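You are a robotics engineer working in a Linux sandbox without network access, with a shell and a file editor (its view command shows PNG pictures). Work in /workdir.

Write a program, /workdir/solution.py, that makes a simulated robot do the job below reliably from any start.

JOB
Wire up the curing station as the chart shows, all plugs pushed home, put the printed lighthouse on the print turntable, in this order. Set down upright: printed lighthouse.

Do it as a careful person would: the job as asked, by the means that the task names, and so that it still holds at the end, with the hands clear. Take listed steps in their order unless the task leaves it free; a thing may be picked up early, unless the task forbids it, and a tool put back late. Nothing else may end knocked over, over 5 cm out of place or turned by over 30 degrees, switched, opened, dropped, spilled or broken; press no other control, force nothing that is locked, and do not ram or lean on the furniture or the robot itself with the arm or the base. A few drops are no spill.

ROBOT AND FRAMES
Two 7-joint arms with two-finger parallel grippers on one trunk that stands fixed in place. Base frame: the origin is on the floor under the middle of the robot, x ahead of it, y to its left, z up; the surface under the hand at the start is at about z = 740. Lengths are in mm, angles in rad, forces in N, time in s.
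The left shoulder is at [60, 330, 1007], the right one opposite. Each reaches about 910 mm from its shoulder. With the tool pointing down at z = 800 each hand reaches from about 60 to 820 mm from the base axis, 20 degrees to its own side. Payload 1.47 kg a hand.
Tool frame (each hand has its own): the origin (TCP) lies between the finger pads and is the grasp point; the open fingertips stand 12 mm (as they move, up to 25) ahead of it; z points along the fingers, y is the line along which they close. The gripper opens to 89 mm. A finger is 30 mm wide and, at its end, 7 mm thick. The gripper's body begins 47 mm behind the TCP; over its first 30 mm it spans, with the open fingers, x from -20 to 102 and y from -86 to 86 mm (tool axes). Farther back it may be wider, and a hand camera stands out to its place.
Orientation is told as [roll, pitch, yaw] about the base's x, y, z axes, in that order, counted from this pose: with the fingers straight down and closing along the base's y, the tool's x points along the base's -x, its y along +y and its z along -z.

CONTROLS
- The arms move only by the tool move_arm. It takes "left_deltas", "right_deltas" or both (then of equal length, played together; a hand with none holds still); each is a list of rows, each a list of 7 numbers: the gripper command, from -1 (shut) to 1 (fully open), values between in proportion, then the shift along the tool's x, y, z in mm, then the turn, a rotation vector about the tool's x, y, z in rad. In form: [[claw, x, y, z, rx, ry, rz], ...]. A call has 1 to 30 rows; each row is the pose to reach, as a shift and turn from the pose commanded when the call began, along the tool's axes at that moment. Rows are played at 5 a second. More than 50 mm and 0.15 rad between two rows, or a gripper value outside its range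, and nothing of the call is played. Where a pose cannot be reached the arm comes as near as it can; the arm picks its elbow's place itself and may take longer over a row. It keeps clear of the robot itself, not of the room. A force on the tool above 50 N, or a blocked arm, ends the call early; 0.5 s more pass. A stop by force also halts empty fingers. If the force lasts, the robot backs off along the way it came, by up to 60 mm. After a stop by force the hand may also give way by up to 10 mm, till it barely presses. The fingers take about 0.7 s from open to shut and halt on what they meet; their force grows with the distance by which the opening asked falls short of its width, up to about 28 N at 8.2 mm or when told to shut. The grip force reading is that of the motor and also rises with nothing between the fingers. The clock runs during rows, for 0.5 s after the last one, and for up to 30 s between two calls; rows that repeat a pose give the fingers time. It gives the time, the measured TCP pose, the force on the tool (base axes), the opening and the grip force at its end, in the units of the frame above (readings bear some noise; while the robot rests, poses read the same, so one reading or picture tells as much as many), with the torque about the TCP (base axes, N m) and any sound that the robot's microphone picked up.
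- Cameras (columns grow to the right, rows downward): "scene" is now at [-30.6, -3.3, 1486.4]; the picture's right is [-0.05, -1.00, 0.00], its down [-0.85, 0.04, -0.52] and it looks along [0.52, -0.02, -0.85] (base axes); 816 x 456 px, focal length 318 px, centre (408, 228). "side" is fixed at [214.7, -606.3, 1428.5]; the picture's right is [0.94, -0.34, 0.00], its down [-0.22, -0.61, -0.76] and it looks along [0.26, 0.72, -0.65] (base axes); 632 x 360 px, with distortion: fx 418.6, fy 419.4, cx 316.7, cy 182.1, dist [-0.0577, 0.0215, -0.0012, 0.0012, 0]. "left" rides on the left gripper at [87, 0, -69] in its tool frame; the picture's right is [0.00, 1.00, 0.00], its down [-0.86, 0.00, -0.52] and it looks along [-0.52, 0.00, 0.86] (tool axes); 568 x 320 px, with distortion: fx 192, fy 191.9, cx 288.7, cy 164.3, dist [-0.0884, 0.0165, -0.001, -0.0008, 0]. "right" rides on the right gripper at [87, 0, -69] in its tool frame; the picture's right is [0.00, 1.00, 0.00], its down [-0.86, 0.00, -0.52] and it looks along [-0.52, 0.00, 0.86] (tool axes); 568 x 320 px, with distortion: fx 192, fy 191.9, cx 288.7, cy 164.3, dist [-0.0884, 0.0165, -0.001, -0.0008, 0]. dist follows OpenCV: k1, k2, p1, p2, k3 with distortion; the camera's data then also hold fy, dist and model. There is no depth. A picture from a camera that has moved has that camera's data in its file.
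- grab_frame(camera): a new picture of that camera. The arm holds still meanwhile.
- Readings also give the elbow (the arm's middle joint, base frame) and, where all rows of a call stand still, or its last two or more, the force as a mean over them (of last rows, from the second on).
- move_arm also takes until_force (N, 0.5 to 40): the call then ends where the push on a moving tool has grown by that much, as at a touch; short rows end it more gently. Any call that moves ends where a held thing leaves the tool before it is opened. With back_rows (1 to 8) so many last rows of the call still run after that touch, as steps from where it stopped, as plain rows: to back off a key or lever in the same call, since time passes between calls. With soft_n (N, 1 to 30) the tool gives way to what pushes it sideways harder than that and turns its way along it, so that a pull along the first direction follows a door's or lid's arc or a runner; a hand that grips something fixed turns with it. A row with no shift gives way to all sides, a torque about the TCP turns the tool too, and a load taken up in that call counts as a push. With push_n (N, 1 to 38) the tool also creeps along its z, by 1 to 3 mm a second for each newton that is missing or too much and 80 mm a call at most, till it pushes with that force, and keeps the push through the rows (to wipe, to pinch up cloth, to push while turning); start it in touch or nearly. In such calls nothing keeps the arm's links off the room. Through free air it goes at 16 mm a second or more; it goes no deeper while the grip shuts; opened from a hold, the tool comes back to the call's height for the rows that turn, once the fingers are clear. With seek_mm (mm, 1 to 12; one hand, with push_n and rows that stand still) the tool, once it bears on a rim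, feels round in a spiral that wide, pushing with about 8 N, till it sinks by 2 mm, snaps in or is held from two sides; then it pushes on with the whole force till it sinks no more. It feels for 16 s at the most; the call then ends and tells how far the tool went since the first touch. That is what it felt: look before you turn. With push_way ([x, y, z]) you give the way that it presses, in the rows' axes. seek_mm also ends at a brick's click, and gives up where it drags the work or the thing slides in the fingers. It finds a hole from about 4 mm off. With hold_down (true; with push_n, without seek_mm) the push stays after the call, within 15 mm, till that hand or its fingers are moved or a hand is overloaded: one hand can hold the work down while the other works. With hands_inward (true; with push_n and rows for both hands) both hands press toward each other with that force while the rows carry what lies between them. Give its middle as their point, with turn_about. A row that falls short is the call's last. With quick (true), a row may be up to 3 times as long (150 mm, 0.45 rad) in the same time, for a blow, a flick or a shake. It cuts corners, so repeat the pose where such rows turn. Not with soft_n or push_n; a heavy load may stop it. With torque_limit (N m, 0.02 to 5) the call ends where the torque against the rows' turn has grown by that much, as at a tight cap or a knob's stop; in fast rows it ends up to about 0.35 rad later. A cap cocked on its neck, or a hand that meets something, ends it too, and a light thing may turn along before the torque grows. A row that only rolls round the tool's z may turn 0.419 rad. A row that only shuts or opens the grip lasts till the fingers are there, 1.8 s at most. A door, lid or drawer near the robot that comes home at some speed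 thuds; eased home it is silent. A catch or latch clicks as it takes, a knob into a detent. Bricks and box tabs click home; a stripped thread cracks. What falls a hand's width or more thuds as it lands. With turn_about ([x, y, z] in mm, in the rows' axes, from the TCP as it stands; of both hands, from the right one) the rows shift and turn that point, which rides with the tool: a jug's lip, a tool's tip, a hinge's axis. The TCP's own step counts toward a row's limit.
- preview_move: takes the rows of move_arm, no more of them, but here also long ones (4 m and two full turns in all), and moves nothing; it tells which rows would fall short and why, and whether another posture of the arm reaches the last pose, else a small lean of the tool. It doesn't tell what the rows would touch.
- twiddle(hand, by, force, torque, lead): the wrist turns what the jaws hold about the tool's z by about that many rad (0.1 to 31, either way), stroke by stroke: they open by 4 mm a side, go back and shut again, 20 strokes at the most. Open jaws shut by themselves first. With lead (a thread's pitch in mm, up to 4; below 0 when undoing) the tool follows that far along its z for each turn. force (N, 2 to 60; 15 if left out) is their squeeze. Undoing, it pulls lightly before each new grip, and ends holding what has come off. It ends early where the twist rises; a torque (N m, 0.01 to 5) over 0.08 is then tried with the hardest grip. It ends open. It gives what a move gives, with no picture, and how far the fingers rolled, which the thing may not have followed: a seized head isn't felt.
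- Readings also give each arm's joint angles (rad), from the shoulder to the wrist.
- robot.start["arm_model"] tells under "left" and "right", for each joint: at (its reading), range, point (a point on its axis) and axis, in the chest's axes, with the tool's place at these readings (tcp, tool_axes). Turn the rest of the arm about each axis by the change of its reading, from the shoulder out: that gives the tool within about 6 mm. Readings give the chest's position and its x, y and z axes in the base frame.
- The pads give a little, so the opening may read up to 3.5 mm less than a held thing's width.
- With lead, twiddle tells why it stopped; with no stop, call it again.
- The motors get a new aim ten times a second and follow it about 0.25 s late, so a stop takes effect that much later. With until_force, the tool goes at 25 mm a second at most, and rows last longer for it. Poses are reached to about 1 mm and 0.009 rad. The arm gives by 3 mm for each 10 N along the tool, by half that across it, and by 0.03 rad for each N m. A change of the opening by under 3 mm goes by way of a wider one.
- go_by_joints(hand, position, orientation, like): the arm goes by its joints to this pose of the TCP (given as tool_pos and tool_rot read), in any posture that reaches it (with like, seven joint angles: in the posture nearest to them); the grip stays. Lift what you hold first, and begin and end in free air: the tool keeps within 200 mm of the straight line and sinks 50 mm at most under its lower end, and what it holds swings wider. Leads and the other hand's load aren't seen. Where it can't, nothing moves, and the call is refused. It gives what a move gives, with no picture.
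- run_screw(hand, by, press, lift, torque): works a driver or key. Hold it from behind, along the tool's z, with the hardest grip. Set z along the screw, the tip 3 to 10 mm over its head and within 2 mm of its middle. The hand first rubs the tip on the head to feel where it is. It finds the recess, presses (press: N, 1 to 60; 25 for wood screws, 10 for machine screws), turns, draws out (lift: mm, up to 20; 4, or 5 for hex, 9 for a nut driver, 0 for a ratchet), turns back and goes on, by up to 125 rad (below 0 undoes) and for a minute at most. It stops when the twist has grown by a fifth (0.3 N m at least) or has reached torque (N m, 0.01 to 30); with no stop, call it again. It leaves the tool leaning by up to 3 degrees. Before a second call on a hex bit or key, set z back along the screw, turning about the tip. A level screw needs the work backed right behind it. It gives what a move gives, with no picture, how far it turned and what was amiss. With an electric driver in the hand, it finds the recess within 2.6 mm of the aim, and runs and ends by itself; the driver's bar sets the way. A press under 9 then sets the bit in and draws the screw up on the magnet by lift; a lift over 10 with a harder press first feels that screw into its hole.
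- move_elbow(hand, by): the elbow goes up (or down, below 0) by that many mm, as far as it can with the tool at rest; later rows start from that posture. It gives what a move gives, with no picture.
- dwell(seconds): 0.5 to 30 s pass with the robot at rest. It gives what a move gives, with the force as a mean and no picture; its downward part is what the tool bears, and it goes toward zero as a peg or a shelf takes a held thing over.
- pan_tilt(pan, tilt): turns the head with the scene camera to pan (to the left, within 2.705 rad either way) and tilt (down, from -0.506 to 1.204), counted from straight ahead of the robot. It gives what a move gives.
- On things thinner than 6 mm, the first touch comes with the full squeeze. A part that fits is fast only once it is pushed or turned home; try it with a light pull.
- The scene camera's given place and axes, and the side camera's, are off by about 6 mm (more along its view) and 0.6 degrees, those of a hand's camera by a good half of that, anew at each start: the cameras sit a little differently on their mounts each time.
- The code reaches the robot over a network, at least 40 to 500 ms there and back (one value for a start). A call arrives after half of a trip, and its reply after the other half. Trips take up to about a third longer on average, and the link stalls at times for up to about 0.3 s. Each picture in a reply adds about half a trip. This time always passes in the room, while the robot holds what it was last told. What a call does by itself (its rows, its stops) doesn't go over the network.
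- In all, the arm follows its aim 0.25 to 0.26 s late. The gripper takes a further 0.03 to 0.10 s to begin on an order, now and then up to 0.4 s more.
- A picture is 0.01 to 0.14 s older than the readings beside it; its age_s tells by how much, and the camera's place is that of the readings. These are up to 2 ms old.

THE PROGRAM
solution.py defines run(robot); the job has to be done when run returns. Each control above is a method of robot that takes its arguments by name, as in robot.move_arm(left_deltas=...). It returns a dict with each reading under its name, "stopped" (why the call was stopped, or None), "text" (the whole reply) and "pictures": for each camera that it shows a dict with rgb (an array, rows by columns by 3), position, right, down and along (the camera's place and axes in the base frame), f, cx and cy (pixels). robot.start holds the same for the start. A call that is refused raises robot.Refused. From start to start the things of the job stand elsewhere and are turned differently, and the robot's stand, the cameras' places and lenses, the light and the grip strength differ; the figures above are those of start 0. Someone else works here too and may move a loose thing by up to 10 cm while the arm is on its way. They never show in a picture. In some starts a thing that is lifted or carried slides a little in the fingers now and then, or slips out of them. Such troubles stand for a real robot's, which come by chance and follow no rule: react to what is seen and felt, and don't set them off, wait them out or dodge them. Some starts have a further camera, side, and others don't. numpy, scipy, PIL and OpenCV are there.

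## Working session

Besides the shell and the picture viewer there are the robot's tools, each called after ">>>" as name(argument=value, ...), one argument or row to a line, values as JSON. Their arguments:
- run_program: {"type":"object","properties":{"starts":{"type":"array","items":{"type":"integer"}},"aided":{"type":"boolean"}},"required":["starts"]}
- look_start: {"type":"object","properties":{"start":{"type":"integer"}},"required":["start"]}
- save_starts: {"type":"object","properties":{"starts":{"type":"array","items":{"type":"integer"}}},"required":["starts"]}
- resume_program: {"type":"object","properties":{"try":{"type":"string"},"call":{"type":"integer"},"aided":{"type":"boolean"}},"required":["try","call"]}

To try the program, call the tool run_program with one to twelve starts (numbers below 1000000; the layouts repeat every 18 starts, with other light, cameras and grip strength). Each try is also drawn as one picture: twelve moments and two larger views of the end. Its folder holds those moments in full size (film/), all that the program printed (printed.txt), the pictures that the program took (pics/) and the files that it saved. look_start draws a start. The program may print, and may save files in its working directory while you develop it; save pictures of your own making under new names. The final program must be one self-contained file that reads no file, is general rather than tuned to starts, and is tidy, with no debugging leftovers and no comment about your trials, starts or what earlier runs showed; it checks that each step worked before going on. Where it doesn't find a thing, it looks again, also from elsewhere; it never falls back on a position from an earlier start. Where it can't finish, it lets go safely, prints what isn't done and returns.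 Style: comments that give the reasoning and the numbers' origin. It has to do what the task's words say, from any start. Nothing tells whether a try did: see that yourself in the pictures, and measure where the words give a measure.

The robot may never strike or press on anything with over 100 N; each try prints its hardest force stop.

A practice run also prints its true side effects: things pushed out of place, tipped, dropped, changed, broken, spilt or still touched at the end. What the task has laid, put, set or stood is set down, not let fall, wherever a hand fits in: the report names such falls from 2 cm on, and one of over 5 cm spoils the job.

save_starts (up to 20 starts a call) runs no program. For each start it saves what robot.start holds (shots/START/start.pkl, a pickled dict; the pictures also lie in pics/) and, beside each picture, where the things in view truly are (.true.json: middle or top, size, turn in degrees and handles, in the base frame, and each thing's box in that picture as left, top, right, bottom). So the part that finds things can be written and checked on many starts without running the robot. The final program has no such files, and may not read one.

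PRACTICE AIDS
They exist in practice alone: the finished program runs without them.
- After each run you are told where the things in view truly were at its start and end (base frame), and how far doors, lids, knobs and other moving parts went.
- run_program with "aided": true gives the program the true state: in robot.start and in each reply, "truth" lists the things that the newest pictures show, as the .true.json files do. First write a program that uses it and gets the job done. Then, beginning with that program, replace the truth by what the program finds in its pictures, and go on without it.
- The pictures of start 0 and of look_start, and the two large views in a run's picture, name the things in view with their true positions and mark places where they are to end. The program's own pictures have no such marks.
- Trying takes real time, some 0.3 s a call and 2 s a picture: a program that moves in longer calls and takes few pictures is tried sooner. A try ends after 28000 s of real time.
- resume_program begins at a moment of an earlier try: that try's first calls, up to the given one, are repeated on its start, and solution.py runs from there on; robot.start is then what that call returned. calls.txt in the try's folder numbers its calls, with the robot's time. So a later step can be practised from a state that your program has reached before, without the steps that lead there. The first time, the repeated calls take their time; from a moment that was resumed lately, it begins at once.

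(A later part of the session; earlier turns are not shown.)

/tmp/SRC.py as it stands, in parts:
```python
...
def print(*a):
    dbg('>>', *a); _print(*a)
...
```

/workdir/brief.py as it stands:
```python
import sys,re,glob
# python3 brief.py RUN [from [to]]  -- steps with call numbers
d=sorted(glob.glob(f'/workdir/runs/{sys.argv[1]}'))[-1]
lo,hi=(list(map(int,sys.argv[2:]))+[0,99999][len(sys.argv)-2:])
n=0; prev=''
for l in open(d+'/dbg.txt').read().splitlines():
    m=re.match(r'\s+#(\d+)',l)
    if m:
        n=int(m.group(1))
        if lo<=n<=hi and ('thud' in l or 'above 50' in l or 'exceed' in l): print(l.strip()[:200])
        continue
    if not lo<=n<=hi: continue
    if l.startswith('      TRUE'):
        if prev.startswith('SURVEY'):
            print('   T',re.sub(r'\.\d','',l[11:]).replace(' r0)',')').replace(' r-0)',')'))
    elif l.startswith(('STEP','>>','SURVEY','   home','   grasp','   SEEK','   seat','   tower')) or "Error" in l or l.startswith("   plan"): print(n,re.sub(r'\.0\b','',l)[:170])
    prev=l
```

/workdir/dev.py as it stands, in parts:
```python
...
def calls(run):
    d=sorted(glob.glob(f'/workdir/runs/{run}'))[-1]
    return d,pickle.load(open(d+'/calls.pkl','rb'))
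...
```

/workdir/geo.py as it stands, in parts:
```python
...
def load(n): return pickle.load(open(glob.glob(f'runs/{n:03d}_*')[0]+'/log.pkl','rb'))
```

>>> run_program(
  starts=[300,301,302,303,304,305,306,307,308,309,310,311],
)

```text
start 300: the program ran to its end; ended at 830 s after 387 calls; force stops 0; side effects: none; picture: runs/020_start300/film.png
truly, at the start (base frame, mm): red lead middle [416.0, 139.0, 744.0]; red plug middle [522.0, 195.0, 747.0], turned -75.0 degrees; red plug middle [537.0, 132.0, 747.0], turned -79.0 degrees; green lead middle [471.0, -97.0, 743.0]; green plug middle [591.0, -107.0, 747.0], turned -111.0 degrees; green plug middle [568.0, -169.0, 747.0], turned -111.0 degrees; blue lead middle [304.0, 246.0, 741.0]; blue plug middle [424.0, 261.0, 747.0], turned -99.0 degrees; blue plug middle [413.0, 196.0, 747.0], turned -99.0 degrees; yellow lead middle [432.0, 67.0, 744.0]; yellow plug middle [552.0, 75.0, 747.0], turned -100.0 degrees; yellow plug middle [539.0, 10.0, 747.0], turned -102.0 degrees; printed lighthouse middle [480.0, 423.0, 770.0], turned 152.0 degrees; print turntable top [675.0, -55.0, 816.0], turned -90.0 degrees; short mould wall middle [419.0, -345.0, 773.0], turned -90.0 degrees; short mould wall middle [465.0, -345.0, 773.0], turned -90.0 degrees
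truly, at the end (base frame, mm): red lead middle [517.0, 292.0, 758.0]; red plug middle [619.0, 405.0, 776.0], turned -90.0 degrees; red plug middle [618.0, 184.0, 777.0], turned -90.0 degrees; green lead middle [512.0, 40.0, 759.0]; green plug middle [619.0, 138.0, 776.0], turned -90.0 degrees; green plug middle [619.0, -55.0, 776.0], turned -90.0 degrees; blue lead middle [513.0, 187.0, 756.0]; blue plug middle [619.0, 285.0, 776.0], turned -90.0 degrees; blue plug middle [619.0, 92.0, 776.0], turned -90.0 degrees; yellow lead middle [517.0, -66.0, 760.0]; yellow plug middle [619.0, -175.0, 776.0], turned 90.0 degrees; yellow plug middle [619.0, 46.0, 776.0], turned 90.0 degrees; printed lighthouse middle [676.0, -55.0, 846.0], turned 96.0 degrees; print turntable top [675.0, -55.0, 816.0], turned -90.0 degrees; short mould wall middle [419.0, -345.0, 773.0], turned -90.0 degrees; short mould wall middle [465.0, -345.0, 773.0], turned -90.0 degrees
Trying anew: the lighthouse is no longer where it was.
Done: all plugs are home, and the lighthouse stands on the turntable.
cpu 105 s, wall 17:52 +1961

start 301: the program ran to its end; ended at 1036 s after 542 calls; force stops 0; side effects: cure print tipped; cure yellow lead is still touched; picture: runs/020_start301/film.png
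truly, at the start (base frame, mm): red lead middle [352.0, -30.0, 743.0]; red plug middle [444.0, 48.0, 747.0], turned -65.0 degrees; red plug middle [471.0, -11.0, 747.0], turned -65.0 degrees; green lead middle [344.0, -249.0, 744.0]; green plug middle [464.0, -264.0, 747.0], turned -113.0 degrees; green plug middle [438.0, -325.0, 747.0], turned -113.0 degrees; blue lead middle [343.0, 157.0, 743.0]; blue plug middle [460.0, 185.0, 747.0], turned -92.0 degrees; blue plug middle [457.0, 119.0, 747.0], turned -92.0 degrees; yellow lead middle [393.0, -211.0, 743.0]; yellow plug middle [496.0, -147.0, 747.0], turned -76.0 degrees; yellow plug middle [513.0, -211.0, 747.0], turned -76.0 degrees; printed lighthouse middle [349.0, 69.0, 770.0], turned -111.0 degrees; print turntable top [576.0, -255.0, 816.0], turned -90.0 degrees; wiring chart middle [762.0, -37.0, 873.0], turned -91.0 degrees; red tape gun middle [462.0, 399.0, 769.0], turned 10.0 degrees
truly, at the end (base frame, mm): red lead middle [417.0, 92.0, 756.0]; red plug middle [519.0, 205.0, 776.0], turned -90.0 degrees; red plug middle [519.0, -16.0, 776.0], turned -90.0 degrees; green lead middle [413.0, -158.0, 756.0]; green plug middle [519.0, -62.0, 776.0], turned -90.0 degrees; green plug middle [519.0, -255.0, 776.0], turned -89.0 degrees; blue lead middle [412.0, -13.0, 757.0]; blue plug middle [519.0, 85.0, 776.0], turned -90.0 degrees; blue plug middle [519.0, -108.0, 776.0], turned -90.0 degrees; yellow lead middle [312.0, -401.0, 973.0]; yellow plug middle [342.0, -388.0, 935.0], turned -111.0 degrees; yellow plug middle [300.0, -411.0, 806.0], turned 172.0 degrees; printed lighthouse middle [639.0, -170.0, 754.0], turned -7.0 degrees; print turntable top [576.0, -255.0, 816.0], turned -90.0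 degrees; enamel pot middle [278.0, 380.0, 761.0], turned -90.0 degrees; enamel pot middle [273.0, 460.0, 761.0], turned -90.0 degrees
Pushing the green plug home again.
Pushing the red plug home again.
Pushing the blue plug home again.
Trying anew: stopped in row 17 (right hand): the held thing left the tool; the commanded pose is now the measured one.
Trying anew: the hand met something beside the lighthouse.
Trying anew: the hand met something beside the lighthouse.
Trying anew: the lighthouse does not stand where it was set down.
Trying anew: the lighthouse does not stand where it was set down.
Trying anew: the lighthouse does not stand where it was set down.
Trying anew: the lighthouse is not in sight.
Trying anew: the lighthouse is not in sight.
Trying anew: the lighthouse is not in sight.
Trying anew: the lighthouse is not in sight.
Giving up: the lighthouse could not be moved. Not done: the lighthouse.
cpu 103 s, wall 17:31 +2493

start 302: the program ran to its end; ended at 33 s after 26 calls; force stops 0; side effects: none; picture: runs/020_start302/film.png
truly, at the start (base frame, mm): red lead middle [349.0, 6.0, 743.0]; red plug middle [465.0, 40.0, 747.0], turned -89.0 degrees; red plug middle [466.0, -26.0, 747.0], turned -89.0 degrees; green lead middle [348.0, -214.0, 743.0]; green plug middle [465.0, -243.0, 747.0], turned -120.0 degrees; green plug middle [432.0, -300.0, 747.0], turned -120.0 degrees; blue lead middle [359.0, 117.0, 743.0]; blue plug middle [432.0, 213.0, 747.0], turned -53.0 degrees; blue plug middle [471.0, 160.0, 747.0], turned -53.0 degrees; yellow lead middle [321.0, -92.0, 743.0]; yellow plug middle [439.0, -120.0, 747.0], turned -119.0 degrees; yellow plug middle [406.0, -178.0, 747.0], turned -119.0 degrees; printed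 lighthouse middle [429.0, 286.0, 770.0], turned -128.0 degrees; print turntable top [576.0, -205.0, 816.0], turned -90.0 degrees; wiring chart middle [759.0, -160.0, 873.0], turned -87.0 degrees; long mould wall middle [411.0, -495.0, 773.0], turned -90.0 degrees
truly, at the end (base frame, mm): red lead middle [349.0, 6.0, 743.0]; red plug middle [465.0, 40.0, 747.0], turned -89.0 degrees; red plug middle [466.0, -26.0, 747.0], turned -89.0 degrees; green lead middle [348.0, -214.0, 743.0]; green plug middle [465.0, -243.0, 747.0], turned -120.0 degrees; green plug middle [432.0, -300.0, 747.0], turned -120.0 degrees; blue lead middle [359.0, 117.0, 743.0]; blue plug middle [432.0, 213.0, 747.0], turned -53.0 degrees; blue plug middle [471.0, 160.0, 747.0], turned -53.0 degrees; yellow lead middle [321.0, -92.0, 743.0]; yellow plug middle [439.0, -120.0, 747.0], turned -119.0 degrees; yellow plug middle [406.0, -178.0, 747.0], turned -119.0 degrees; printed lighthouse middle [429.0, 286.0, 770.0], turned -128.0 degrees; print turntable top [576.0, -205.0, 816.0], turned -90.0 degrees; short mould wall middle [365.0, -495.0, 773.0], turned -90.0 degrees; short mould wall middle [319.0, -495.0, 773.0], turned -90.0 degrees
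Looking again: an arm fell short of its goal.
Looking again: an arm fell short of its goal.
Looking again: an arm fell short of its goal.
Looking again: an arm fell short of its goal.
Giving up: the station and its chart could not be made out. Not done: the wiring, the lighthouse.
cpu 3 s, wall 16:03 +110

start 303: the program ran to its end; ended at 739 s after 358 calls; force stops 0; side effects: none; picture: runs/020_start303/film.png
truly, at the start (base frame, mm): red lead middle [360.0, 147.0, 743.0]; red plug middle [479.0, 165.0, 747.0], turned -97.0 degrees; red plug middle [471.0, 100.0, 747.0], turned -97.0 degrees; green lead middle [329.0, -166.0, 743.0]; green plug middle [450.0, -163.0, 747.0], turned -105.0 degrees; green plug middle [433.0, -227.0, 747.0], turned -105.0 degrees; blue lead middle [358.0, 314.0, 743.0]; blue plug middle [479.0, 314.0, 747.0], turned -106.0 degrees; blue plug middle [461.0, 250.0, 747.0], turned -106.0 degrees; yellow lead middle [367.0, -20.0, 743.0]; yellow plug middle [487.0, -28.0, 747.0], turned -109.0 degrees; yellow plug middle [465.0, -90.0, 747.0], turned -109.0 degrees; printed lighthouse middle [344.0, 415.0, 770.0], turned -93.0 degrees; print turntable top [576.0, -105.0, 816.0], turned -90.0 degrees; wiring chart middle [773.0, -13.0, 873.0], turned -90.0 degrees; enamel pot middle [278.0, 530.0, 761.0], turned -90.0 degrees
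truly, at the end (base frame, mm): red lead middle [416.0, 243.0, 758.0]; red plug middle [519.0, 355.0, 776.0], turned -90.0 degrees; red plug middle [519.0, 134.0, 776.0], turned -90.0 degrees; green lead middle [413.0, -6.0, 757.0]; green plug middle [519.0, 88.0, 776.0], turned -90.0 degrees; green plug middle [519.0, -105.0, 776.0], turned -90.0 degrees; blue lead middle [413.0, 140.0, 757.0]; blue plug middle [519.0, 235.0, 776.0], turned -90.0 degrees; blue plug middle [519.0, 42.0, 776.0], turned -90.0 degrees; yellow lead middle [417.0, -113.0, 756.0]; yellow plug middle [519.0, -4.0, 776.0], turned -90.0 degrees; yellow plug middle [519.0, -225.0, 776.0], turned -90.0 degrees; printed lighthouse middle [575.0, -105.0, 846.0], turned -147.0 degrees; print turntable top [576.0, -105.0, 816.0], turned -90.0 degrees; short mould wall middle [319.0, -395.0, 773.0], turned -90.0 degrees; short mould wall middle [365.0, -395.0, 773.0], turned -90.0 degrees
Trying anew: the lighthouse is no longer where it was.
Done: all plugs are home, and the lighthouse stands on the turntable.
cpu 90 s, wall 17:41 +2159

start 304: the program ran to its end; ended at 681 s after 326 calls; force stops 0; side effects: none; picture: runs/020_start304/film.png
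truly, at the start (base frame, mm): red lead middle [494.0, 86.0, 744.0]; red plug middle [619.0, 89.0, 747.0], turned -104.0 degrees; red plug middle [594.0, 26.0, 747.0], turned -101.0 degrees; green lead middle [508.0, -291.0, 743.0]; green plug middle [627.0, -275.0, 747.0], turned -98.0 degrees; green plug middle [618.0, -340.0, 747.0], turned -98.0 degrees; blue lead middle [482.0, 124.0, 744.0]; blue plug middle [573.0, 202.0, 747.0], turned -65.0 degrees; blue plug middle [602.0, 143.0, 747.0], turned -67.0 degrees; yellow lead middle [459.0, -109.0, 743.0]; yellow plug middle [579.0, -116.0, 747.0], turned -109.0 degrees; yellow plug middle [558.0, -178.0, 747.0], turned -109.0 degrees; printed lighthouse middle [610.0, 309.0, 770.0], turned -7.0 degrees; print turntable top [726.0, -205.0, 816.0], turned -90.0 degrees; short mould wall middle [469.0, -495.0, 773.0], turned -90.0 degrees; short mould wall middle [515.0, -495.0, 773.0], turned -90.0 degrees
truly, at the end (base frame, mm): red lead middle [567.0, 144.0, 756.0]; red plug middle [669.0, 255.0, 776.0], turned -90.0 degrees; red plug middle [669.0, 34.0, 776.0], turned -90.0 degrees; green lead middle [563.0, -106.0, 758.0]; green plug middle [669.0, -12.0, 776.0], turned -90.0 degrees; green plug middle [669.0, -205.0, 776.0], turned -90.0 degrees; blue lead middle [563.0, 37.0, 757.0]; blue plug middle [669.0, 135.0, 776.0], turned -90.0 degrees; blue plug middle [669.0, -58.0, 776.0], turned -90.0 degrees; yellow lead middle [567.0, -213.0, 756.0]; yellow plug middle [669.0, -104.0, 776.0], turned -90.0 degrees; yellow plug middle [669.0, -325.0, 776.0], turned -90.0 degrees; printed lighthouse middle [726.0, -205.0, 846.0], turned -54.0 degrees; print turntable top [726.0, -205.0, 816.0], turned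 -90.0 degrees; enamel pot middle [428.0, 430.0, 761.0], turned -90.0 degrees; short mould wall middle [469.0, -495.0, 773.0], turned -90.0 degrees
Done: all plugs are home, and the lighthouse stands on the turntable.
cpu 77 s, wall 14:27 +1752

start 305: the program ran to its end; ended at 885 s after 361 calls; force stops 0; side effects: none; picture: runs/020_start305/film.png
truly, at the start (base frame, mm): red lead middle [352.0, -14.0, 744.0]; red plug middle [442.0, 66.0, 747.0], turned -66.0 degrees; red plug middle [472.0, 6.0, 747.0], turned -65.0 degrees; green lead middle [321.0, -231.0, 743.0]; green plug middle [441.0, -229.0, 747.0], turned -105.0 degrees; green plug middle [424.0, -293.0, 747.0], turned -105.0 degrees; blue lead middle [331.0, 218.0, 743.0]; blue plug middle [456.0, 239.0, 747.0], turned -117.0 degrees; blue plug middle [426.0, 180.0, 747.0], turned -117.0 degrees; yellow lead middle [353.0, -67.0, 744.0]; yellow plug middle [474.0, -58.0, 747.0], turned -102.0 degrees; yellow plug middle [460.0, -121.0, 747.0], turned -97.0 degrees; printed lighthouse middle [275.0, 253.0, 770.0], turned 103.0 degrees; print turntable top [576.0, -205.0, 816.0], turned -90.0 degrees
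truly, at the end (base frame, mm): red lead middle [417.0, 143.0, 756.0]; red plug middle [519.0, 255.0, 776.0], turned -90.0 degrees; red plug middle [519.0, 34.0, 776.0], turned -90.0 degrees; green lead middle [413.0, -109.0, 759.0]; green plug middle [519.0, -12.0, 776.0], turned -90.0 degrees; green plug middle [519.0, -205.0, 777.0], turned -90.0 degrees; blue lead middle [425.0, 25.0, 771.0]; blue plug middle [519.0, 135.0, 776.0], turned 92.0 degrees; blue plug middle [519.0, -58.0, 776.0], turned -100.0 degrees; yellow lead middle [419.0, -217.0, 759.0]; yellow plug middle [519.0, -104.0, 777.0], turned 90.0 degrees; yellow plug middle [519.0, -325.0, 776.0], turned -90.0 degrees; printed lighthouse middle [576.0, -204.0, 846.0], turned 58.0 degrees; print turntable top [576.0, -205.0, 816.0], turned -90.0 degrees; short mould wall middle [319.0, -495.0, 773.0], turned -90.0 degrees; enamel pot middle [278.0, 430.0, 761.0], turned -90.0 degrees
Done: all plugs are home, and the lighthouse stands on the turntable.
cpu 114 s, wall 15:54 +2899

start 306: the program ran to its end; ended at 792 s after 343 calls; force stops 0; side effects: none; picture: runs/020_start306/film.png
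truly, at the start (base frame, mm): red lead middle [275.0, -8.0, 742.0]; red plug middle [391.0, 28.0, 747.0], turned -89.0 degrees; red plug middle [392.0, -38.0, 747.0], turned -89.0 degrees; green lead middle [388.0, -211.0, 743.0]; green plug middle [490.0, -146.0, 747.0], turned -74.0 degrees; green plug middle [509.0, -210.0, 747.0], turned -74.0 degrees; blue lead middle [364.0, 203.0, 743.0]; blue plug middle [465.0, 269.0, 747.0], turned -72.0 degrees; blue plug middle [485.0, 206.0, 747.0], turned -72.0 degrees; yellow lead middle [415.0, -64.0, 745.0]; yellow plug middle [529.0, -29.0, 747.0], turned -89.0 degrees; yellow plug middle [531.0, -95.0, 747.0], turned -89.0 degrees; printed lighthouse middle [326.0, 312.0, 770.0], turned -150.0 degrees; print turntable top [626.0, -155.0, 816.0], turned -90.0 degrees
truly, at the end (base frame, mm): red lead middle [466.0, 193.0, 758.0]; red plug middle [569.0, 305.0, 776.0], turned -90.0 degrees; red plug middle [569.0, 84.0, 776.0], turned -90.0 degrees; green lead middle [463.0, -55.0, 757.0]; green plug middle [569.0, 38.0, 776.0], turned -90.0 degrees; green plug middle [569.0, -155.0, 776.0], turned -90.0 degrees; blue lead middle [463.0, 90.0, 756.0]; blue plug middle [569.0, 185.0, 776.0], turned -90.0 degrees; blue plug middle [568.0, -8.0, 777.0], turned -90.0 degrees; yellow lead middle [467.0, -167.0, 756.0]; yellow plug middle [569.0, -54.0, 776.0], turned -90.0 degrees; yellow plug middle [569.0, -275.0, 776.0], turned -90.0 degrees; printed lighthouse middle [625.0, -155.0, 846.0], turned 161.0 degrees; print turntable top [626.0, -155.0, 816.0], turned -90.0 degrees; short mould wall middle [369.0, -445.0, 773.0], turned -90.0 degrees; short mould wall middle [415.0, -445.0, 773.0], turned -90.0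 degrees
Done: all plugs are home, and the lighthouse stands on the turntable.
cpu 86 s, wall 16:04 +1916

start 307: the program ran to its end; ended at 854 s after 358 calls; force stops 0; side effects: none; picture: runs/020_start307/film.png
truly, at the start (base frame, mm): red lead middle [423.0, 17.0, 744.0]; red plug middle [514.0, 78.0, 747.0], turned -57.0 degrees; red plug middle [549.0, 23.0, 747.0], turned -57.0 degrees; green lead middle [379.0, -183.0, 743.0]; green plug middle [500.0, -179.0, 747.0], turned -104.0 degrees; green plug middle [484.0, -243.0, 747.0], turned -104.0 degrees; blue lead middle [287.0, 150.0, 743.0]; blue plug middle [397.0, 198.0, 747.0], turned -82.0 degrees; blue plug middle [406.0, 133.0, 747.0], turned -82.0 degrees; yellow lead middle [364.0, -1.0, 743.0]; yellow plug middle [483.0, -20.0, 747.0], turned -115.0 degrees; yellow plug middle [455.0, -80.0, 747.0], turned -115.0 degrees; printed lighthouse middle [501.0, 272.0, 770.0], turned -73.0 degrees; print turntable top [626.0, -205.0, 816.0], turned -90.0 degrees; enamel pot middle [328.0, 430.0, 761.0], turned -90.0 degrees; red tape gun middle [512.0, 449.0, 769.0], turned 10.0 degrees
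truly, at the end (base frame, mm): red lead middle [469.0, 153.0, 756.0]; red plug middle [569.0, 255.0, 776.0], turned -90.0 degrees; red plug middle [569.0, 34.0, 776.0], turned -90.0 degrees; green lead middle [463.0, -107.0, 756.0]; green plug middle [569.0, -12.0, 776.0], turned -90.0 degrees; green plug middle [569.0, -205.0, 776.0], turned -90.0 degrees; blue lead middle [462.0, 40.0, 758.0]; blue plug middle [569.0, 135.0, 776.0], turned -90.0 degrees; blue plug middle [569.0, -58.0, 776.0], turned -90.0 degrees; yellow lead middle [467.0, -216.0, 757.0]; yellow plug middle [569.0, -104.0, 776.0], turned -90.0 degrees; yellow plug middle [569.0, -325.0, 776.0], turned -90.0 degrees; printed lighthouse middle [625.0, -205.0, 846.0], turned -125.0 degrees; print turntable top [626.0, -205.0, 816.0], turned -90.0 degrees; enamel pot middle [328.0, 430.0, 761.0], turned -90.0 degrees; short mould wall middle [369.0, -495.0, 773.0], turned -90.0 degrees
Done: all plugs are home, and the lighthouse stands on the turntable.
cpu 106 s, wall 14:23 +2592

start 308: the program ran to its end; ended at 821 s after 368 calls; force stops 0; side effects: none; picture: runs/020_start308/film.png
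truly, at the start (base frame, mm): red lead middle [469.0, 67.0, 743.0]; red plug middle [580.0, 115.0, 747.0], turned -83.0 degrees; red plug middle [588.0, 49.0, 747.0], turned -83.0 degrees; green lead middle [463.0, -260.0, 743.0]; green plug middle [569.0, -202.0, 747.0], turned -72.0 degrees; green plug middle [583.0, -266.0, 747.0], turned -78.0 degrees; blue lead middle [395.0, 233.0, 743.0]; blue plug middle [511.0, 200.0, 747.0], turned -122.0 degrees; blue plug middle [476.0, 144.0, 747.0], turned -122.0 degrees; yellow lead middle [509.0, -167.0, 743.0]; yellow plug middle [604.0, -94.0, 747.0], turned -67.0 degrees; yellow plug middle [629.0, -154.0, 747.0], turned -67.0 degrees; printed lighthouse middle [571.0, 322.0, 770.0], turned 19.0 degrees; print turntable top [726.0, -205.0, 816.0], turned -90.0 degrees; enamel pot middle [428.0, 430.0, 761.0], turned -90.0 degrees; enamel pot middle [423.0, 510.0, 761.0], turned -90.0 degrees
truly, at the end (base frame, mm): red lead middle [567.0, 143.0, 756.0]; red plug middle [669.0, 255.0, 776.0], turned -90.0 degrees; red plug middle [669.0, 34.0, 776.0], turned -90.0 degrees; green lead middle [563.0, -106.0, 757.0]; green plug middle [669.0, -12.0, 776.0], turned -90.0 degrees; green plug middle [669.0, -205.0, 776.0], turned -90.0 degrees; blue lead middle [562.0, 36.0, 758.0]; blue plug middle [669.0, 135.0, 776.0], turned -90.0 degrees; blue plug middle [669.0, -58.0, 776.0], turned -90.0 degrees; yellow lead middle [567.0, -213.0, 756.0]; yellow plug middle [669.0, -104.0, 776.0], turned -90.0 degrees; yellow plug middle [669.0, -325.0, 776.0], turned -90.0 degrees; printed lighthouse middle [727.0, -203.0, 846.0], turned -34.0 degrees; print turntable top [726.0, -205.0, 816.0], turned -90.0 degrees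; enamel pot middle [430.0, 430.0, 761.0], turned -87.0 degrees; enamel pot middle [423.0, 510.0, 761.0], turned -90.0 degrees
Trying anew: the lighthouse is no longer where it was.
Done: all plugs are home, and the lighthouse stands on the turntable.
cpu 92 s, wall 18:08 +1903

start 309: the program ran to its end; ended at 804 s after 359 calls; force stops 0; side effects: none; picture: runs/020_start309/film.png
truly, at the start (base frame, mm): red lead middle [245.0, -39.0, 743.0]; red plug middle [366.0, -46.0, 747.0], turned -109.0 degrees; red plug middle [344.0, -109.0, 747.0], turned -109.0 degrees; green lead middle [288.0, -253.0, 743.0]; green plug middle [397.0, -203.0, 747.0], turned -81.0 degrees; green plug middle [407.0, -268.0, 747.0], turned -81.0 degrees; blue lead middle [345.0, 127.0, 743.0]; blue plug middle [449.0, 190.0, 747.0], turned -74.0 degrees; blue plug middle [466.0, 126.0, 747.0], turned -74.0 degrees; yellow lead middle [347.0, -97.0, 743.0]; yellow plug middle [460.0, -55.0, 747.0], turned -86.0 degrees; yellow plug middle [465.0, -121.0, 747.0], turned -86.0 degrees; printed lighthouse middle [368.0, 257.0, 770.0], turned 126.0 degrees; print turntable top [575.0, -205.0, 816.0], turned -90.0 degrees; red tape gun middle [462.0, 449.0, 769.0], turned 10.0 degrees; enamel pot middle [278.0, 430.0, 761.0], turned -90.0 degrees
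truly, at the end (base frame, mm): red lead middle [417.0, 143.0, 758.0]; red plug middle [519.0, 255.0, 776.0], turned -90.0 degrees; red plug middle [519.0, 34.0, 776.0], turned -90.0 degrees; green lead middle [412.0, -109.0, 758.0]; green plug middle [519.0, -12.0, 776.0], turned -90.0 degrees; green plug middle [519.0, -205.0, 776.0], turned -90.0 degrees; blue lead middle [413.0, 38.0, 756.0]; blue plug middle [519.0, 135.0, 776.0], turned -90.0 degrees; blue plug middle [518.0, -58.0, 776.0], turned -90.0 degrees; yellow lead middle [418.0, -214.0, 756.0]; yellow plug middle [519.0, -104.0, 776.0], turned -90.0 degrees; yellow plug middle [519.0, -325.0, 776.0], turned -90.0 degrees; printed lighthouse middle [576.0, -206.0, 846.0], turned 71.0 degrees; print turntable top [575.0, -205.0, 816.0], turned -90.0 degrees; short mould wall middle [319.0, -495.0, 773.0], turned -90.0 degrees; short mould wall middle [365.0, -495.0, 773.0], turned -90.0 degrees
Pushing the green plug home again.
Done: all plugs are home, and the lighthouse stands on the turntable.
cpu 86 s, wall 14:30 +2474

start 310: the program ran to its end; ended at 35 s after 21 calls; force stops 0; side effects: none; picture: runs/020_start310/film.png
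truly, at the start (base frame, mm): red lead middle [311.0, 103.0, 743.0]; red plug middle [430.0, 80.0, 747.0], turned -117.0 degrees; red plug middle [400.0, 21.0, 747.0], turned -117.0 degrees; green lead middle [346.0, -203.0, 743.0]; green plug middle [449.0, -141.0, 747.0], turned -75.0 degrees; green plug middle [466.0, -205.0, 747.0], turned -75.0 degrees; blue lead middle [388.0, 303.0, 743.0]; blue plug middle [503.0, 267.0, 747.0], turned -123.0 degrees; blue plug middle [467.0, 212.0, 747.0], turned -123.0 degrees; yellow lead middle [348.0, 6.0, 743.0]; yellow plug middle [469.0, -21.0, 747.0], turned -126.0 degrees; yellow plug middle [430.0, -74.0, 747.0], turned -126.0 degrees; printed lighthouse middle [380.0, 169.0, 770.0], turned -149.0 degrees; print turntable top [576.0, -155.0, 816.0], turned -90.0 degrees; red tape gun middle [462.0, 499.0, 769.0], turned 10.0 degrees; wiring chart middle [752.0, 45.0, 873.0], turned -86.0 degrees
truly, at the end (base frame, mm): red lead middle [311.0, 103.0, 743.0]; red plug middle [430.0, 80.0, 747.0], turned -117.0 degrees; red plug middle [400.0, 21.0, 747.0], turned -117.0 degrees; green lead middle [346.0, -203.0, 743.0]; green plug middle [449.0, -141.0, 747.0], turned -75.0 degrees; green plug middle [466.0, -205.0, 747.0], turned -75.0 degrees; blue lead middle [388.0, 303.0, 743.0]; blue plug middle [503.0, 267.0, 747.0], turned -123.0 degrees; blue plug middle [467.0, 212.0, 747.0], turned -123.0 degrees; yellow lead middle [348.0, 6.0, 743.0]; yellow plug middle [469.0, -21.0, 747.0], turned -126.0 degrees; yellow plug middle [430.0, -74.0, 747.0], turned -126.0 degrees; printed lighthouse middle [380.0, 169.0, 770.0], turned -149.0 degrees; print turntable top [576.0, -155.0, 816.0], turned -90.0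 degrees; enamel pot middle [278.0, 480.0, 761.0], turned -90.0 degrees; short mould wall middle [319.0, -445.0, 773.0], turned -90.0 degrees
Looking again: an arm fell short of its goal.
Looking again: an arm fell short of its goal.
Looking again: an arm fell short of its goal.
Looking again: an arm fell short of its goal.
Giving up: the station and its chart could not be made out. Not done: the wiring, the lighthouse.
cpu 2 s, wall 14:32 +75

start 311: the program ran to its end; ended at 888 s after 391 calls; force stops 0; side effects: none; picture: runs/020_start311/film.png
truly, at the start (base frame, mm): red lead middle [329.0, 71.0, 744.0]; red plug middle [448.0, 81.0, 747.0], turned -100.0 degrees; red plug middle [438.0, 16.0, 747.0], turned -102.0 degrees; green lead middle [325.0, -259.0, 743.0]; green plug middle [426.0, -193.0, 747.0], turned -73.0 degrees; green plug middle [445.0, -256.0, 747.0], turned -73.0 degrees; blue lead middle [418.0, 84.0, 743.0]; blue plug middle [539.0, 91.0, 747.0], turned -103.0 degrees; blue plug middle [523.0, 26.0, 747.0], turned -103.0 degrees; yellow lead middle [344.0, -65.0, 743.0]; yellow plug middle [464.0, -69.0, 747.0], turned -108.0 degrees; yellow plug middle [444.0, -132.0, 747.0], turned -108.0 degrees; printed lighthouse middle [521.0, 274.0, 770.0], turned 170.0 degrees; print turntable top [626.0, -205.0, 816.0], turned -90.0 degrees; enamel pot middle [328.0, 430.0, 761.0], turned -90.0 degrees; red tape gun middle [512.0, 449.0, 769.0], turned 10.0 degrees
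truly, at the end (base frame, mm): red lead middle [467.0, 147.0, 758.0]; red plug middle [569.0, 34.0, 776.0], turned 60.0 degrees; red plug middle [568.0, 255.0, 777.0], turned 90.0 degrees; green lead middle [463.0, -106.0, 757.0]; green plug middle [569.0, -12.0, 776.0], turned -90.0 degrees; green plug middle [569.0, -205.0, 776.0], turned -90.0 degrees; blue lead middle [463.0, 36.0, 756.0]; blue plug middle [569.0, 135.0, 776.0], turned -90.0 degrees; blue plug middle [569.0, -58.0, 776.0], turned -90.0 degrees; yellow lead middle [467.0, -213.0, 758.0]; yellow plug middle [569.0, -104.0, 776.0], turned -90.0 degrees; yellow plug middle [569.0, -325.0, 776.0], turned -90.0 degrees; printed lighthouse middle [625.0, -205.0, 846.0], turned 118.0 degrees; print turntable top [626.0, -205.0, 816.0], turned -90.0 degrees; enamel pot middle [328.0, 430.0, 761.0], turned -90.0 degrees; short mould wall middle [369.0, -495.0, 773.0], turned -90.0 degrees
Trying anew: the blue plug gives way before the fingers.
Pushing the blue plug home again.
Done: all plugs are home, and the lighthouse stands on the turntable.
cpu 109 s, wall 15:39 +2486
```

```bash
cd /workdir; for s in 302 310; do cut -c1-330 runs/020_start$s/dbg.txt | sed 's/hand out of reach, approached as far as the arm can//' | head -24; python3 - <<E
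import pickle
L=pickle.load(open('/workdir/runs/020_start$s/calls.pkl','rb'))
for i,(n,kw,r) in enumerate(L[:16]):
    if 'left_joint angles' in r: print(i,n,r.get('left_joint angles'),r.get('right_joint angles'),r['left_tool_pos'],r['right_tool_pos'])
E
done
```

```text
     #1 t2 l to (330.0 400.0 1050.0 y0 r0) -> (330.7 403.2 1052.4 y0 r0) F [0.2, 0.8, 0.1] gap 88.6   
     #3 PIC scene
     #4 t6 l to (-150.0 150.0 140.0 y-23 r29) -> (-149.1 147.9 135.0 y-23 r28) F [0.2, -0.7, -0.3] gap 0.0   
     #5 PIC left
     #6 t9 l to (-70.0 120.0 98.0 y20 r6) -> (-71.0 118.9 100.1 y20 r6) F [-0.5, -0.2, -0.3] gap 0.0   
     #7 PIC left
     #8 t12 l to (-110.0 -20.0 160.0 y-11 r-0) -> (-111.5 -20.5 160.7 y-11 r-0) F [-0.1, 0.7, 0.1] gap 0.0   
     #9 PIC left
     #10 t14 l to (-90.0 60.0 98.0 y0 r20) -> (-89.3 60.8 97.5 y-0 r20) F [-0.3, 0.0, 0.4] gap 0.0   
     #11 PIC left
     #12 t16 l to (-175.0 260.0 175.0 y0 r0) -> (-174.8 258.3 173.3 y-0 r0) F [0.5, -0.3, -0.3] gap 0.0   
left (532.1 -33.8 740.5 y0 r0) [-3.431e+00 -8.840e-01 -4.559e+00 -5.000e-03  1.000e-03 -2.000e-03]
     #13 t18 r to (-150.0 -150.0 140.0 y23 r29) -> (-150.1 -150.8 139.8 y23 r28) F [0.9, 0.2, -0.1] gap 0.2   
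     #14 PIC right
     #15 t22 r to (-70.0 -120.0 98.0 y-20 r6) -> (-68.8 -118.4 98.0 y-20 r6) F [0.0, 0.6, -0.3] gap 0.2   
     #16 PIC right
     #17 t24 r to (-110.0 20.0 160.0 y11 r0) -> (-110.8 19.8 157.9 y11 r0) F [0.4, 0.3, 0.1] gap 0.2   
     #18 PIC right
     #19 t26 r to (-90.0 -60.0 98.0 y0 r20) -> (-90.1 -59.0 98.6 y-0 r20) F [-0.2, 0.5, -0.7] gap 0.2   
     #20 PIC right
     #21 t28 r to (-175.0 -260.0 175.0 y0 r0) -> (-168.8 -240.8 169.1 y-0 r2) F [0.0, 0.4, 0.6] gap 0.2   {'right ': 'row 6 (row 6: joint 1, 7 at its end (1 is at the shoulder); short by 20.0 mm and 0.035 rad)'}
>> Looking again: an arm fell short of its goal.
     #22 t29 l to (-201.2 434.2 309.5 y-0 r-0) -> (-201.6 434.8 308.5 y0 r0) F [-1.0, 0.2, -0.1] gap 0.0   {'right ': 'row 1 (row 1: joint 1, 7 at its end (1 is at the shoulder); short by 20.0 mm and 0.017 rad)'}
>> Looking again: an arm fell short of its goal.
0 start [0.815, -0.387, -0.197, 2.091, -0.075, 1.431, -2.498] [1.353, -0.473, -0.812, 2.155, -0.347, 1.34, -2.459] [368.6, 132.5, 1079.8] [422.6, -188.8, 1029.9]
1 move_arm [0.663, -0.899, -0.592, 2.358, -0.45, 1.588, -2.882] [0.932, -1.068, -0.684, 2.342, -0.595, 1.721, -2.686] [330.7, 403.2, 1052.4] [328.3, -400.5, 1052.0]
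2 pan_tilt [0.665, -0.897, -0.59, 2.358, -0.45, 1.588, -2.88] [0.932, -1.066, -0.684, 2.344, -0.593, 1.721, -2.684] [331.0, 402.7, 1052.5] [328.2, -400.1, 1051.7]
4 move_arm [0.794, -0.305, -0.314, 2.812, -0.845, 0.182, -2.26] [0.935, -1.063, -0.689, 2.347, -0.597, 1.712, -2.683] [390.4, 112.4, 875.0] [330.2, -399.1, 1049.8]
6 move_arm [0.878, 0.161, -0.309, 2.272, -0.045, 0.653, -2.176] [0.935, -1.063, -0.691, 2.347, -0.599, 1.71, -2.684] [462.8, 85.0, 840.1] [330.4, -399.8, 1049.0]
8 move_arm [0.923, 0.265, -0.12, 1.906, 0.038, 0.976, -2.539] [0.934, -1.063, -0.691, 2.344, -0.599, 1.714, -2.688] [423.5, -54.7, 900.7] [330.4, -400.9, 1050.1]
10 move_arm [0.988, 0.15, -0.281, 2.367, -0.499, 0.412, -1.981] [0.935, -1.063, -0.691, 2.344, -0.597, 1.712, -2.686] [445.0, 26.7, 837.5] [330.4, -400.1, 1050.0]
12 move_arm [0.881, -0.541, -0.517, 2.641, -0.3, 1.002, -2.553] [0.935, -1.061, -0.691, 2.344, -0.597, 1.712, -2.686] [356.8, 224.1, 913.8] [330.3, -399.9, 1050.1]
13 move_arm [0.682, -0.911, -0.593, 2.361, -0.461, 1.599, -2.859] [1.199, -0.768, -0.976, 2.892, -1.3, 0.548, -2.222] [329.0, 401.2, 1051.8] [382.3, -184.9, 880.3]
15 move_arm [0.686, -0.908, -0.599, 2.365, -0.463, 1.592, -2.859] [2.281, -0.18, -1.848, 2.405, -0.4, 0.653, -2.061] [330.3, 400.7, 1049.6] [457.5, -155.4, 838.5]
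     #1 t2 l to (330.0 400.0 1050.0 y0 r0) -> (330.1 401.0 1050.0 y0 r0) F [-0.3, 0.8, 0.3] gap 88.7   
     #3 PIC scene
     #4 t7 l to (-219.1 366.6 300.0 y0 r0) -> (-218.5 365.8 300.2 y0 r0) F [-0.2, -0.2, 0.3] gap 0.1   
     #5 t8 l to (-219.2 365.5 310.0 y0 r0) -> (-219.3 365.8 309.6 y0 r0) F [-0.6, -0.3, -0.6] gap 0.1   
   POSTURE left [0.913, -1.045, -0.686, 2.344, -0.581, 1.702, -2.7] None
     #7 t16 l to (-150.0 150.0 140.0 y-23 r29) -> (-151.3 150.1 138.6 y-23 r29) F [-0.2, -0.6, 0.2] gap 0.1   
     #8 PIC left
     #9 t19 l to (-70.0 120.0 98.0 y20 r6) -> (-68.7 120.3 98.3 y20 r6) F [0.0, 0.6, 0.2] gap 0.1   
     #10 PIC left
     #11 t22 l to (-110.0 -20.0 160.0 y-11 r-0) -> (-111.2 -20.3 160.2 y-12 r0) F [0.5, -0.4, 0.5] gap 0.1   
     #12 PIC left
     #13 t25 l to (-90.0 60.0 98.0 y0 r20) -> (-90.3 59.6 98.4 y-0 r20) F [-0.1, 0.2, 0.8] gap 0.1   
     #14 PIC left
     #15 t28 l to (-175.0 260.0 175.0 y0 r0) -> (-175.3 258.9 173.8 y1 r0) F [-0.5, 0.2, -0.1] gap 0.1   
left (533.1 14.8 740.5 y0 r0) [-2.519e+00  2.580e+00  9.726e+00 -4.000e-03 -5.000e-03 -1.000e-03]
     #16 t30 r to (-150.0 -150.0 140.0 y23 r29) -> (-197.2 -381.1 288.1 y3 r4) F [-0.1, -0.1, -0.8] gap 0.0   {'left ': 'row 1 (row 1: joint 1, 7 at its end (1 is at the shoulder); short by 39.0 mm and 0.017 rad)'}
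>> Looking again: an arm fell short of its goal.
     #17 t31 l to (-202.5 385.5 309.5 y-0 r-0) -> (-176.2 266.1 182.5 y1 r0) F [0.6, -0.1, -0.4] gap 0.1   {'left ': 'row 1 (row 1: joint 1, 7 at its end (1 is at the shoulder); short by 26.0 mm and 0.017 rad)'}
>> Looking again: an arm fell short of its goal.
     #18 t32 l to (-202.5 385.5 309.5 y-0 r-0) -> (-176.9 271.9 191.4 y2 r0) F [0.2, -0.5, -0.7] gap 0.1   {'left ': 'row 1 (row 1: joint 1, 7 at its end (1 is at the shoulder); short by 34.0 mm and 0.017 rad)'}
>> Looking again: an arm fell short of its goal.
     #19 t33 l to (-202.5 385.5 309.5 y-0 r-0) -> (-179.1 278.2 199.2 y2 r0) F [-0.4, -0.2, 0.2] gap 0.1   {'left ': 'row 1 (row 1: joint 1, 7 at its end (1 is at the shoulder); short by 30.0 mm and 0.017 rad)'}
>> Looking again: an arm fell short of its goal.
>> Giving up: the station and its chart could not be made out. Not done: the wiring, the lighthouse.
0 start [-1.068, 0.654, 1.529, 1.688, -0.66, 1.452, -2.599] [1.438, -0.302, -0.855, 2.0, -0.232, 1.347, -2.484] [580.1, 284.5, 1011.5] [440.7, -141.7, 1048.0]
1 move_arm [-2.119, 1.129, 2.431, 2.335, -0.648, 1.768, -2.621] [0.942, -1.07, -0.693, 2.349, -0.602, 1.714, -2.677] [330.1, 401.0, 1050.0] [329.9, -399.3, 1048.5]
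2 pan_tilt [-2.117, 1.127, 2.429, 2.334, -0.648, 1.77, -2.62] [0.942, -1.068, -0.693, 2.349, -0.602, 1.714, -2.677] [330.4, 401.1, 1050.1] [330.1, -399.1, 1048.7]
4 move_arm [-2.119, 1.141, 2.416, 2.363, -0.661, 1.752, -2.613] [0.942, -1.068, -0.693, 2.349, -0.602, 1.714, -2.677] [330.7, 400.2, 1040.2] [330.1, -399.1, 1048.7]
5 move_arm [-2.112, 1.134, 2.429, 2.337, -0.649, 1.773, -2.615] [0.942, -1.068, -0.693, 2.349, -0.602, 1.714, -2.677] [329.9, 400.3, 1049.6] [330.1, -399.1, 1048.7]
6 go_by_joints [0.913, -1.045, -0.686, 2.344, -0.581, 1.702, -2.7] [0.942, -1.07, -0.693, 2.349, -0.602, 1.714, -2.677] [330.0, 400.2, 1050.0] [330.1, -399.3, 1048.7]
7 move_arm [1.197, -0.674, -0.991, 2.855, -1.274, 0.459, -2.26] [0.942, -1.068, -0.693, 2.342, -0.6, 1.717, -2.681] [396.0, 184.0, 878.6] [330.3, -400.2, 1050.6]
9 move_arm [1.681, 0.199, -1.215, 2.388, 0.197, 0.621, -2.477] [0.942, -1.068, -0.693, 2.342, -0.6, 1.719, -2.681] [460.2, 142.6, 838.3] [330.2, -400.4, 1050.6]
11 move_arm [1.754, 0.246, -1.061, 2.086, 0.258, 0.951, -2.8] [0.939, -1.072, -0.691, 2.347, -0.6, 1.717, -2.679] [416.5, 2.4, 900.2] [329.1, -400.2, 1049.6]
13 move_arm [2.051, 0.162, -1.414, 2.541, -0.164, 0.298, -2.337] [0.942, -1.066, -0.691, 2.344, -0.6, 1.717, -2.679] [438.1, 82.1, 838.4] [330.2, -399.5, 1050.4]
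15 move_arm [3.058, 0.543, -2.873, 2.683, 0.154, 0.991, -3.063] [0.942, -1.066, -0.691, 2.344, -0.6, 1.716, -2.679] [357.4, 273.4, 914.3] [330.2, -399.4, 1050.3]
```

```bash
cd /workdir; python3 brief.py 020_start301 | grep -v '^   T' | cut -c1-200 | grep -v 'plan\|grasp\|home True' | tail -75
```

```text
349    seat blue -23 out 2.82 (-16.8 -23.1 35.8 y-3 r0) 0.9
349 >> Pushing the blue plug home again.
369 SURVEY filled [-290, -170, -69, -23, 23, 69, 170, 290] under {'rb': [23], 'yg': [12], 'gb': [9]}
371    seat red 290 out 1.48 (-15.5 289.9 35.8 y1 r0) 0.92
371    seat blue 170 out 0.12 (-14.1 169.6 35.8 y-1 r0) 0.92
373    seat red 69 out 0.56 (-14.6 68.7 35.8 y-1 r0) 0.94
373    seat green 23 out 0.72 (-14.7 22.6 35.8 y-1 r0) 0.93
376    seat blue -23 out 1.14 (-15.1 -23.3 35.8 y0 r0) 0.94
376    seat yellow -69 out 0.45 (-14.5 -69.3 35.8 y1 r0) 0.94
379    seat green -170 out 1.05 (-15 -170.2 35.8 y-1 r0) 0.94
379    seat yellow -290 out 0.3 (-14.3 -290.7 35.8 y-1 r0) 0.94
381    tower [((-178.8 382.6 0 y0 r90), 0.89)]
389    tower (-179.1 383.2 0 y0 r90) 0.9
391    tower (-179.9 383.2 0 y0 r90) 0.91
397 >> Trying anew: stopped in row 17 (right hand): the held thing left the tool; the commanded pose is now the measured one.
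399    tower [((-66.7 -30 0 y0 r90), 0.34), ((-62.9 -95 16.4 y19 r-4), 0.75), ((-19 -74.4 15.6 y-144 r-4), 0.79), ((-59.4 -100.3 16.1 y40 r-4), 0.74), ((-67.7 -30.2 0 y0 r90)
403    tower (-13.6 -87.4 17.5 y-168 r-3) 0.86
406 >> Trying anew: the hand met something beside the lighthouse.
409    tower [((-43.3 -110.4 0 y0 r90), 0.16), ((-17.1 -76.4 17.4 y-146 r-4), 0.75), ((-13.8 -90 16.8 y-170 r-4), 0.87), ((-59.6 -95.8 14.8 y-2 r-3), 0.71), ((-58 -84 -0 y0 r
413    tower (-14.8 -89.8 16.7 y-171 r-4) 0.89
416 >> Trying anew: the hand met something beside the lighthouse.
418    tower [((-69.1 -28.4 0 y0 r90), 0.3), ((-60 -93.9 16.1 y3 r-4), 0.77), ((-57.5 -101.9 16 y42 r-4), 0.72), ((-19.4 -73 15.7 y-135 r-4), 0.78), ((-69.2 -28.5 0 y0 r90), 
424    tower (-15.3 -90.4 17.5 y-172 r-3) 0.89
426    tower (-17.5 -90 17.4 y-172 r-3) 0.86
434    tower set (-238.8 12 0 y0 r90) 0.9
434 >> Trying anew: the lighthouse does not stand where it was set down.
437    tower [((-238.3 12.3 0 y0 r90), 0.93)]
445    tower (-238.8 13 0 y0 r90) 0.91
447    tower (-239 12.5 0 y0 r90) 0.91
451    tower in hand (-0.3 -0 -0 y-0 r0) 0.9
455    tower set (33.1 -159.1 76 y0 r90) 0.85
455 >> Trying anew: the lighthouse does not stand where it was set down.
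457    tower [((29.4 -148 76 y0 r90), 0.88)]
465    tower (30.2 -148 76 y0 r90) 0.83
467    tower (29.3 -147.2 76 y0 r90) 0.86
472    tower in hand (-1.7 0 -0 y0 r0) 0.88
476    tower set (91 -170.8 76 y0 r90) 0.12
476 >> Trying anew: the lighthouse does not stand where it was set down.
478    tower []
480    tower []
482    tower [((24.9 -179.1 76 y0 r90), 0)]
484    tower []
486    tower [((-29.4 -116.3 76 y0 r90), 0)]
488    tower [((42.5 -170 76 y0 r90), 0)]
490    tower []
492    tower [((30 -186.3 76 y0 r90), 0)]
492 >> Trying anew: the lighthouse is not in sight.
494    tower []
496    tower []
498    tower [((31.3 -175.6 76 y0 r90), 0)]
500    tower []
502    tower []
504    tower [((38.1 -175.6 76 y0 r90), 0)]
506    tower []
508    tower [((25.9 -191.5 76 y0 r90), 0)]
508 >> Trying anew: the lighthouse is not in sight.
510    tower []
512    tower []
514    tower [((28.1 -176.4 76 y0 r90), 0)]
516    tower []
518    tower [((42.5 -170 76 y0 r90), 0.01)]
520    tower [((38.9 -173.8 76 y0 r90), 0)]
522    tower []
524    tower []
524 >> Trying anew: the lighthouse is not in sight.
526    tower []
528    tower []
530    tower [((32.4 -175.8 76 y0 r90), 0)]
532    tower []
534    tower [((-25.8 -117 76 y0 r90), 0)]
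536    tower [((40.3 -172.9 76 y0 r90), 0)]
538    tower [((42.5 -170 76 y0 r90), -0.01)]
540    tower [((24.6 -193.1 76 y0 r90), 0)]
540 >> Trying anew: the lighthouse is not in sight.
540 >> Giving up: the lighthouse could not be moved. Not done: the lighthouse.
```

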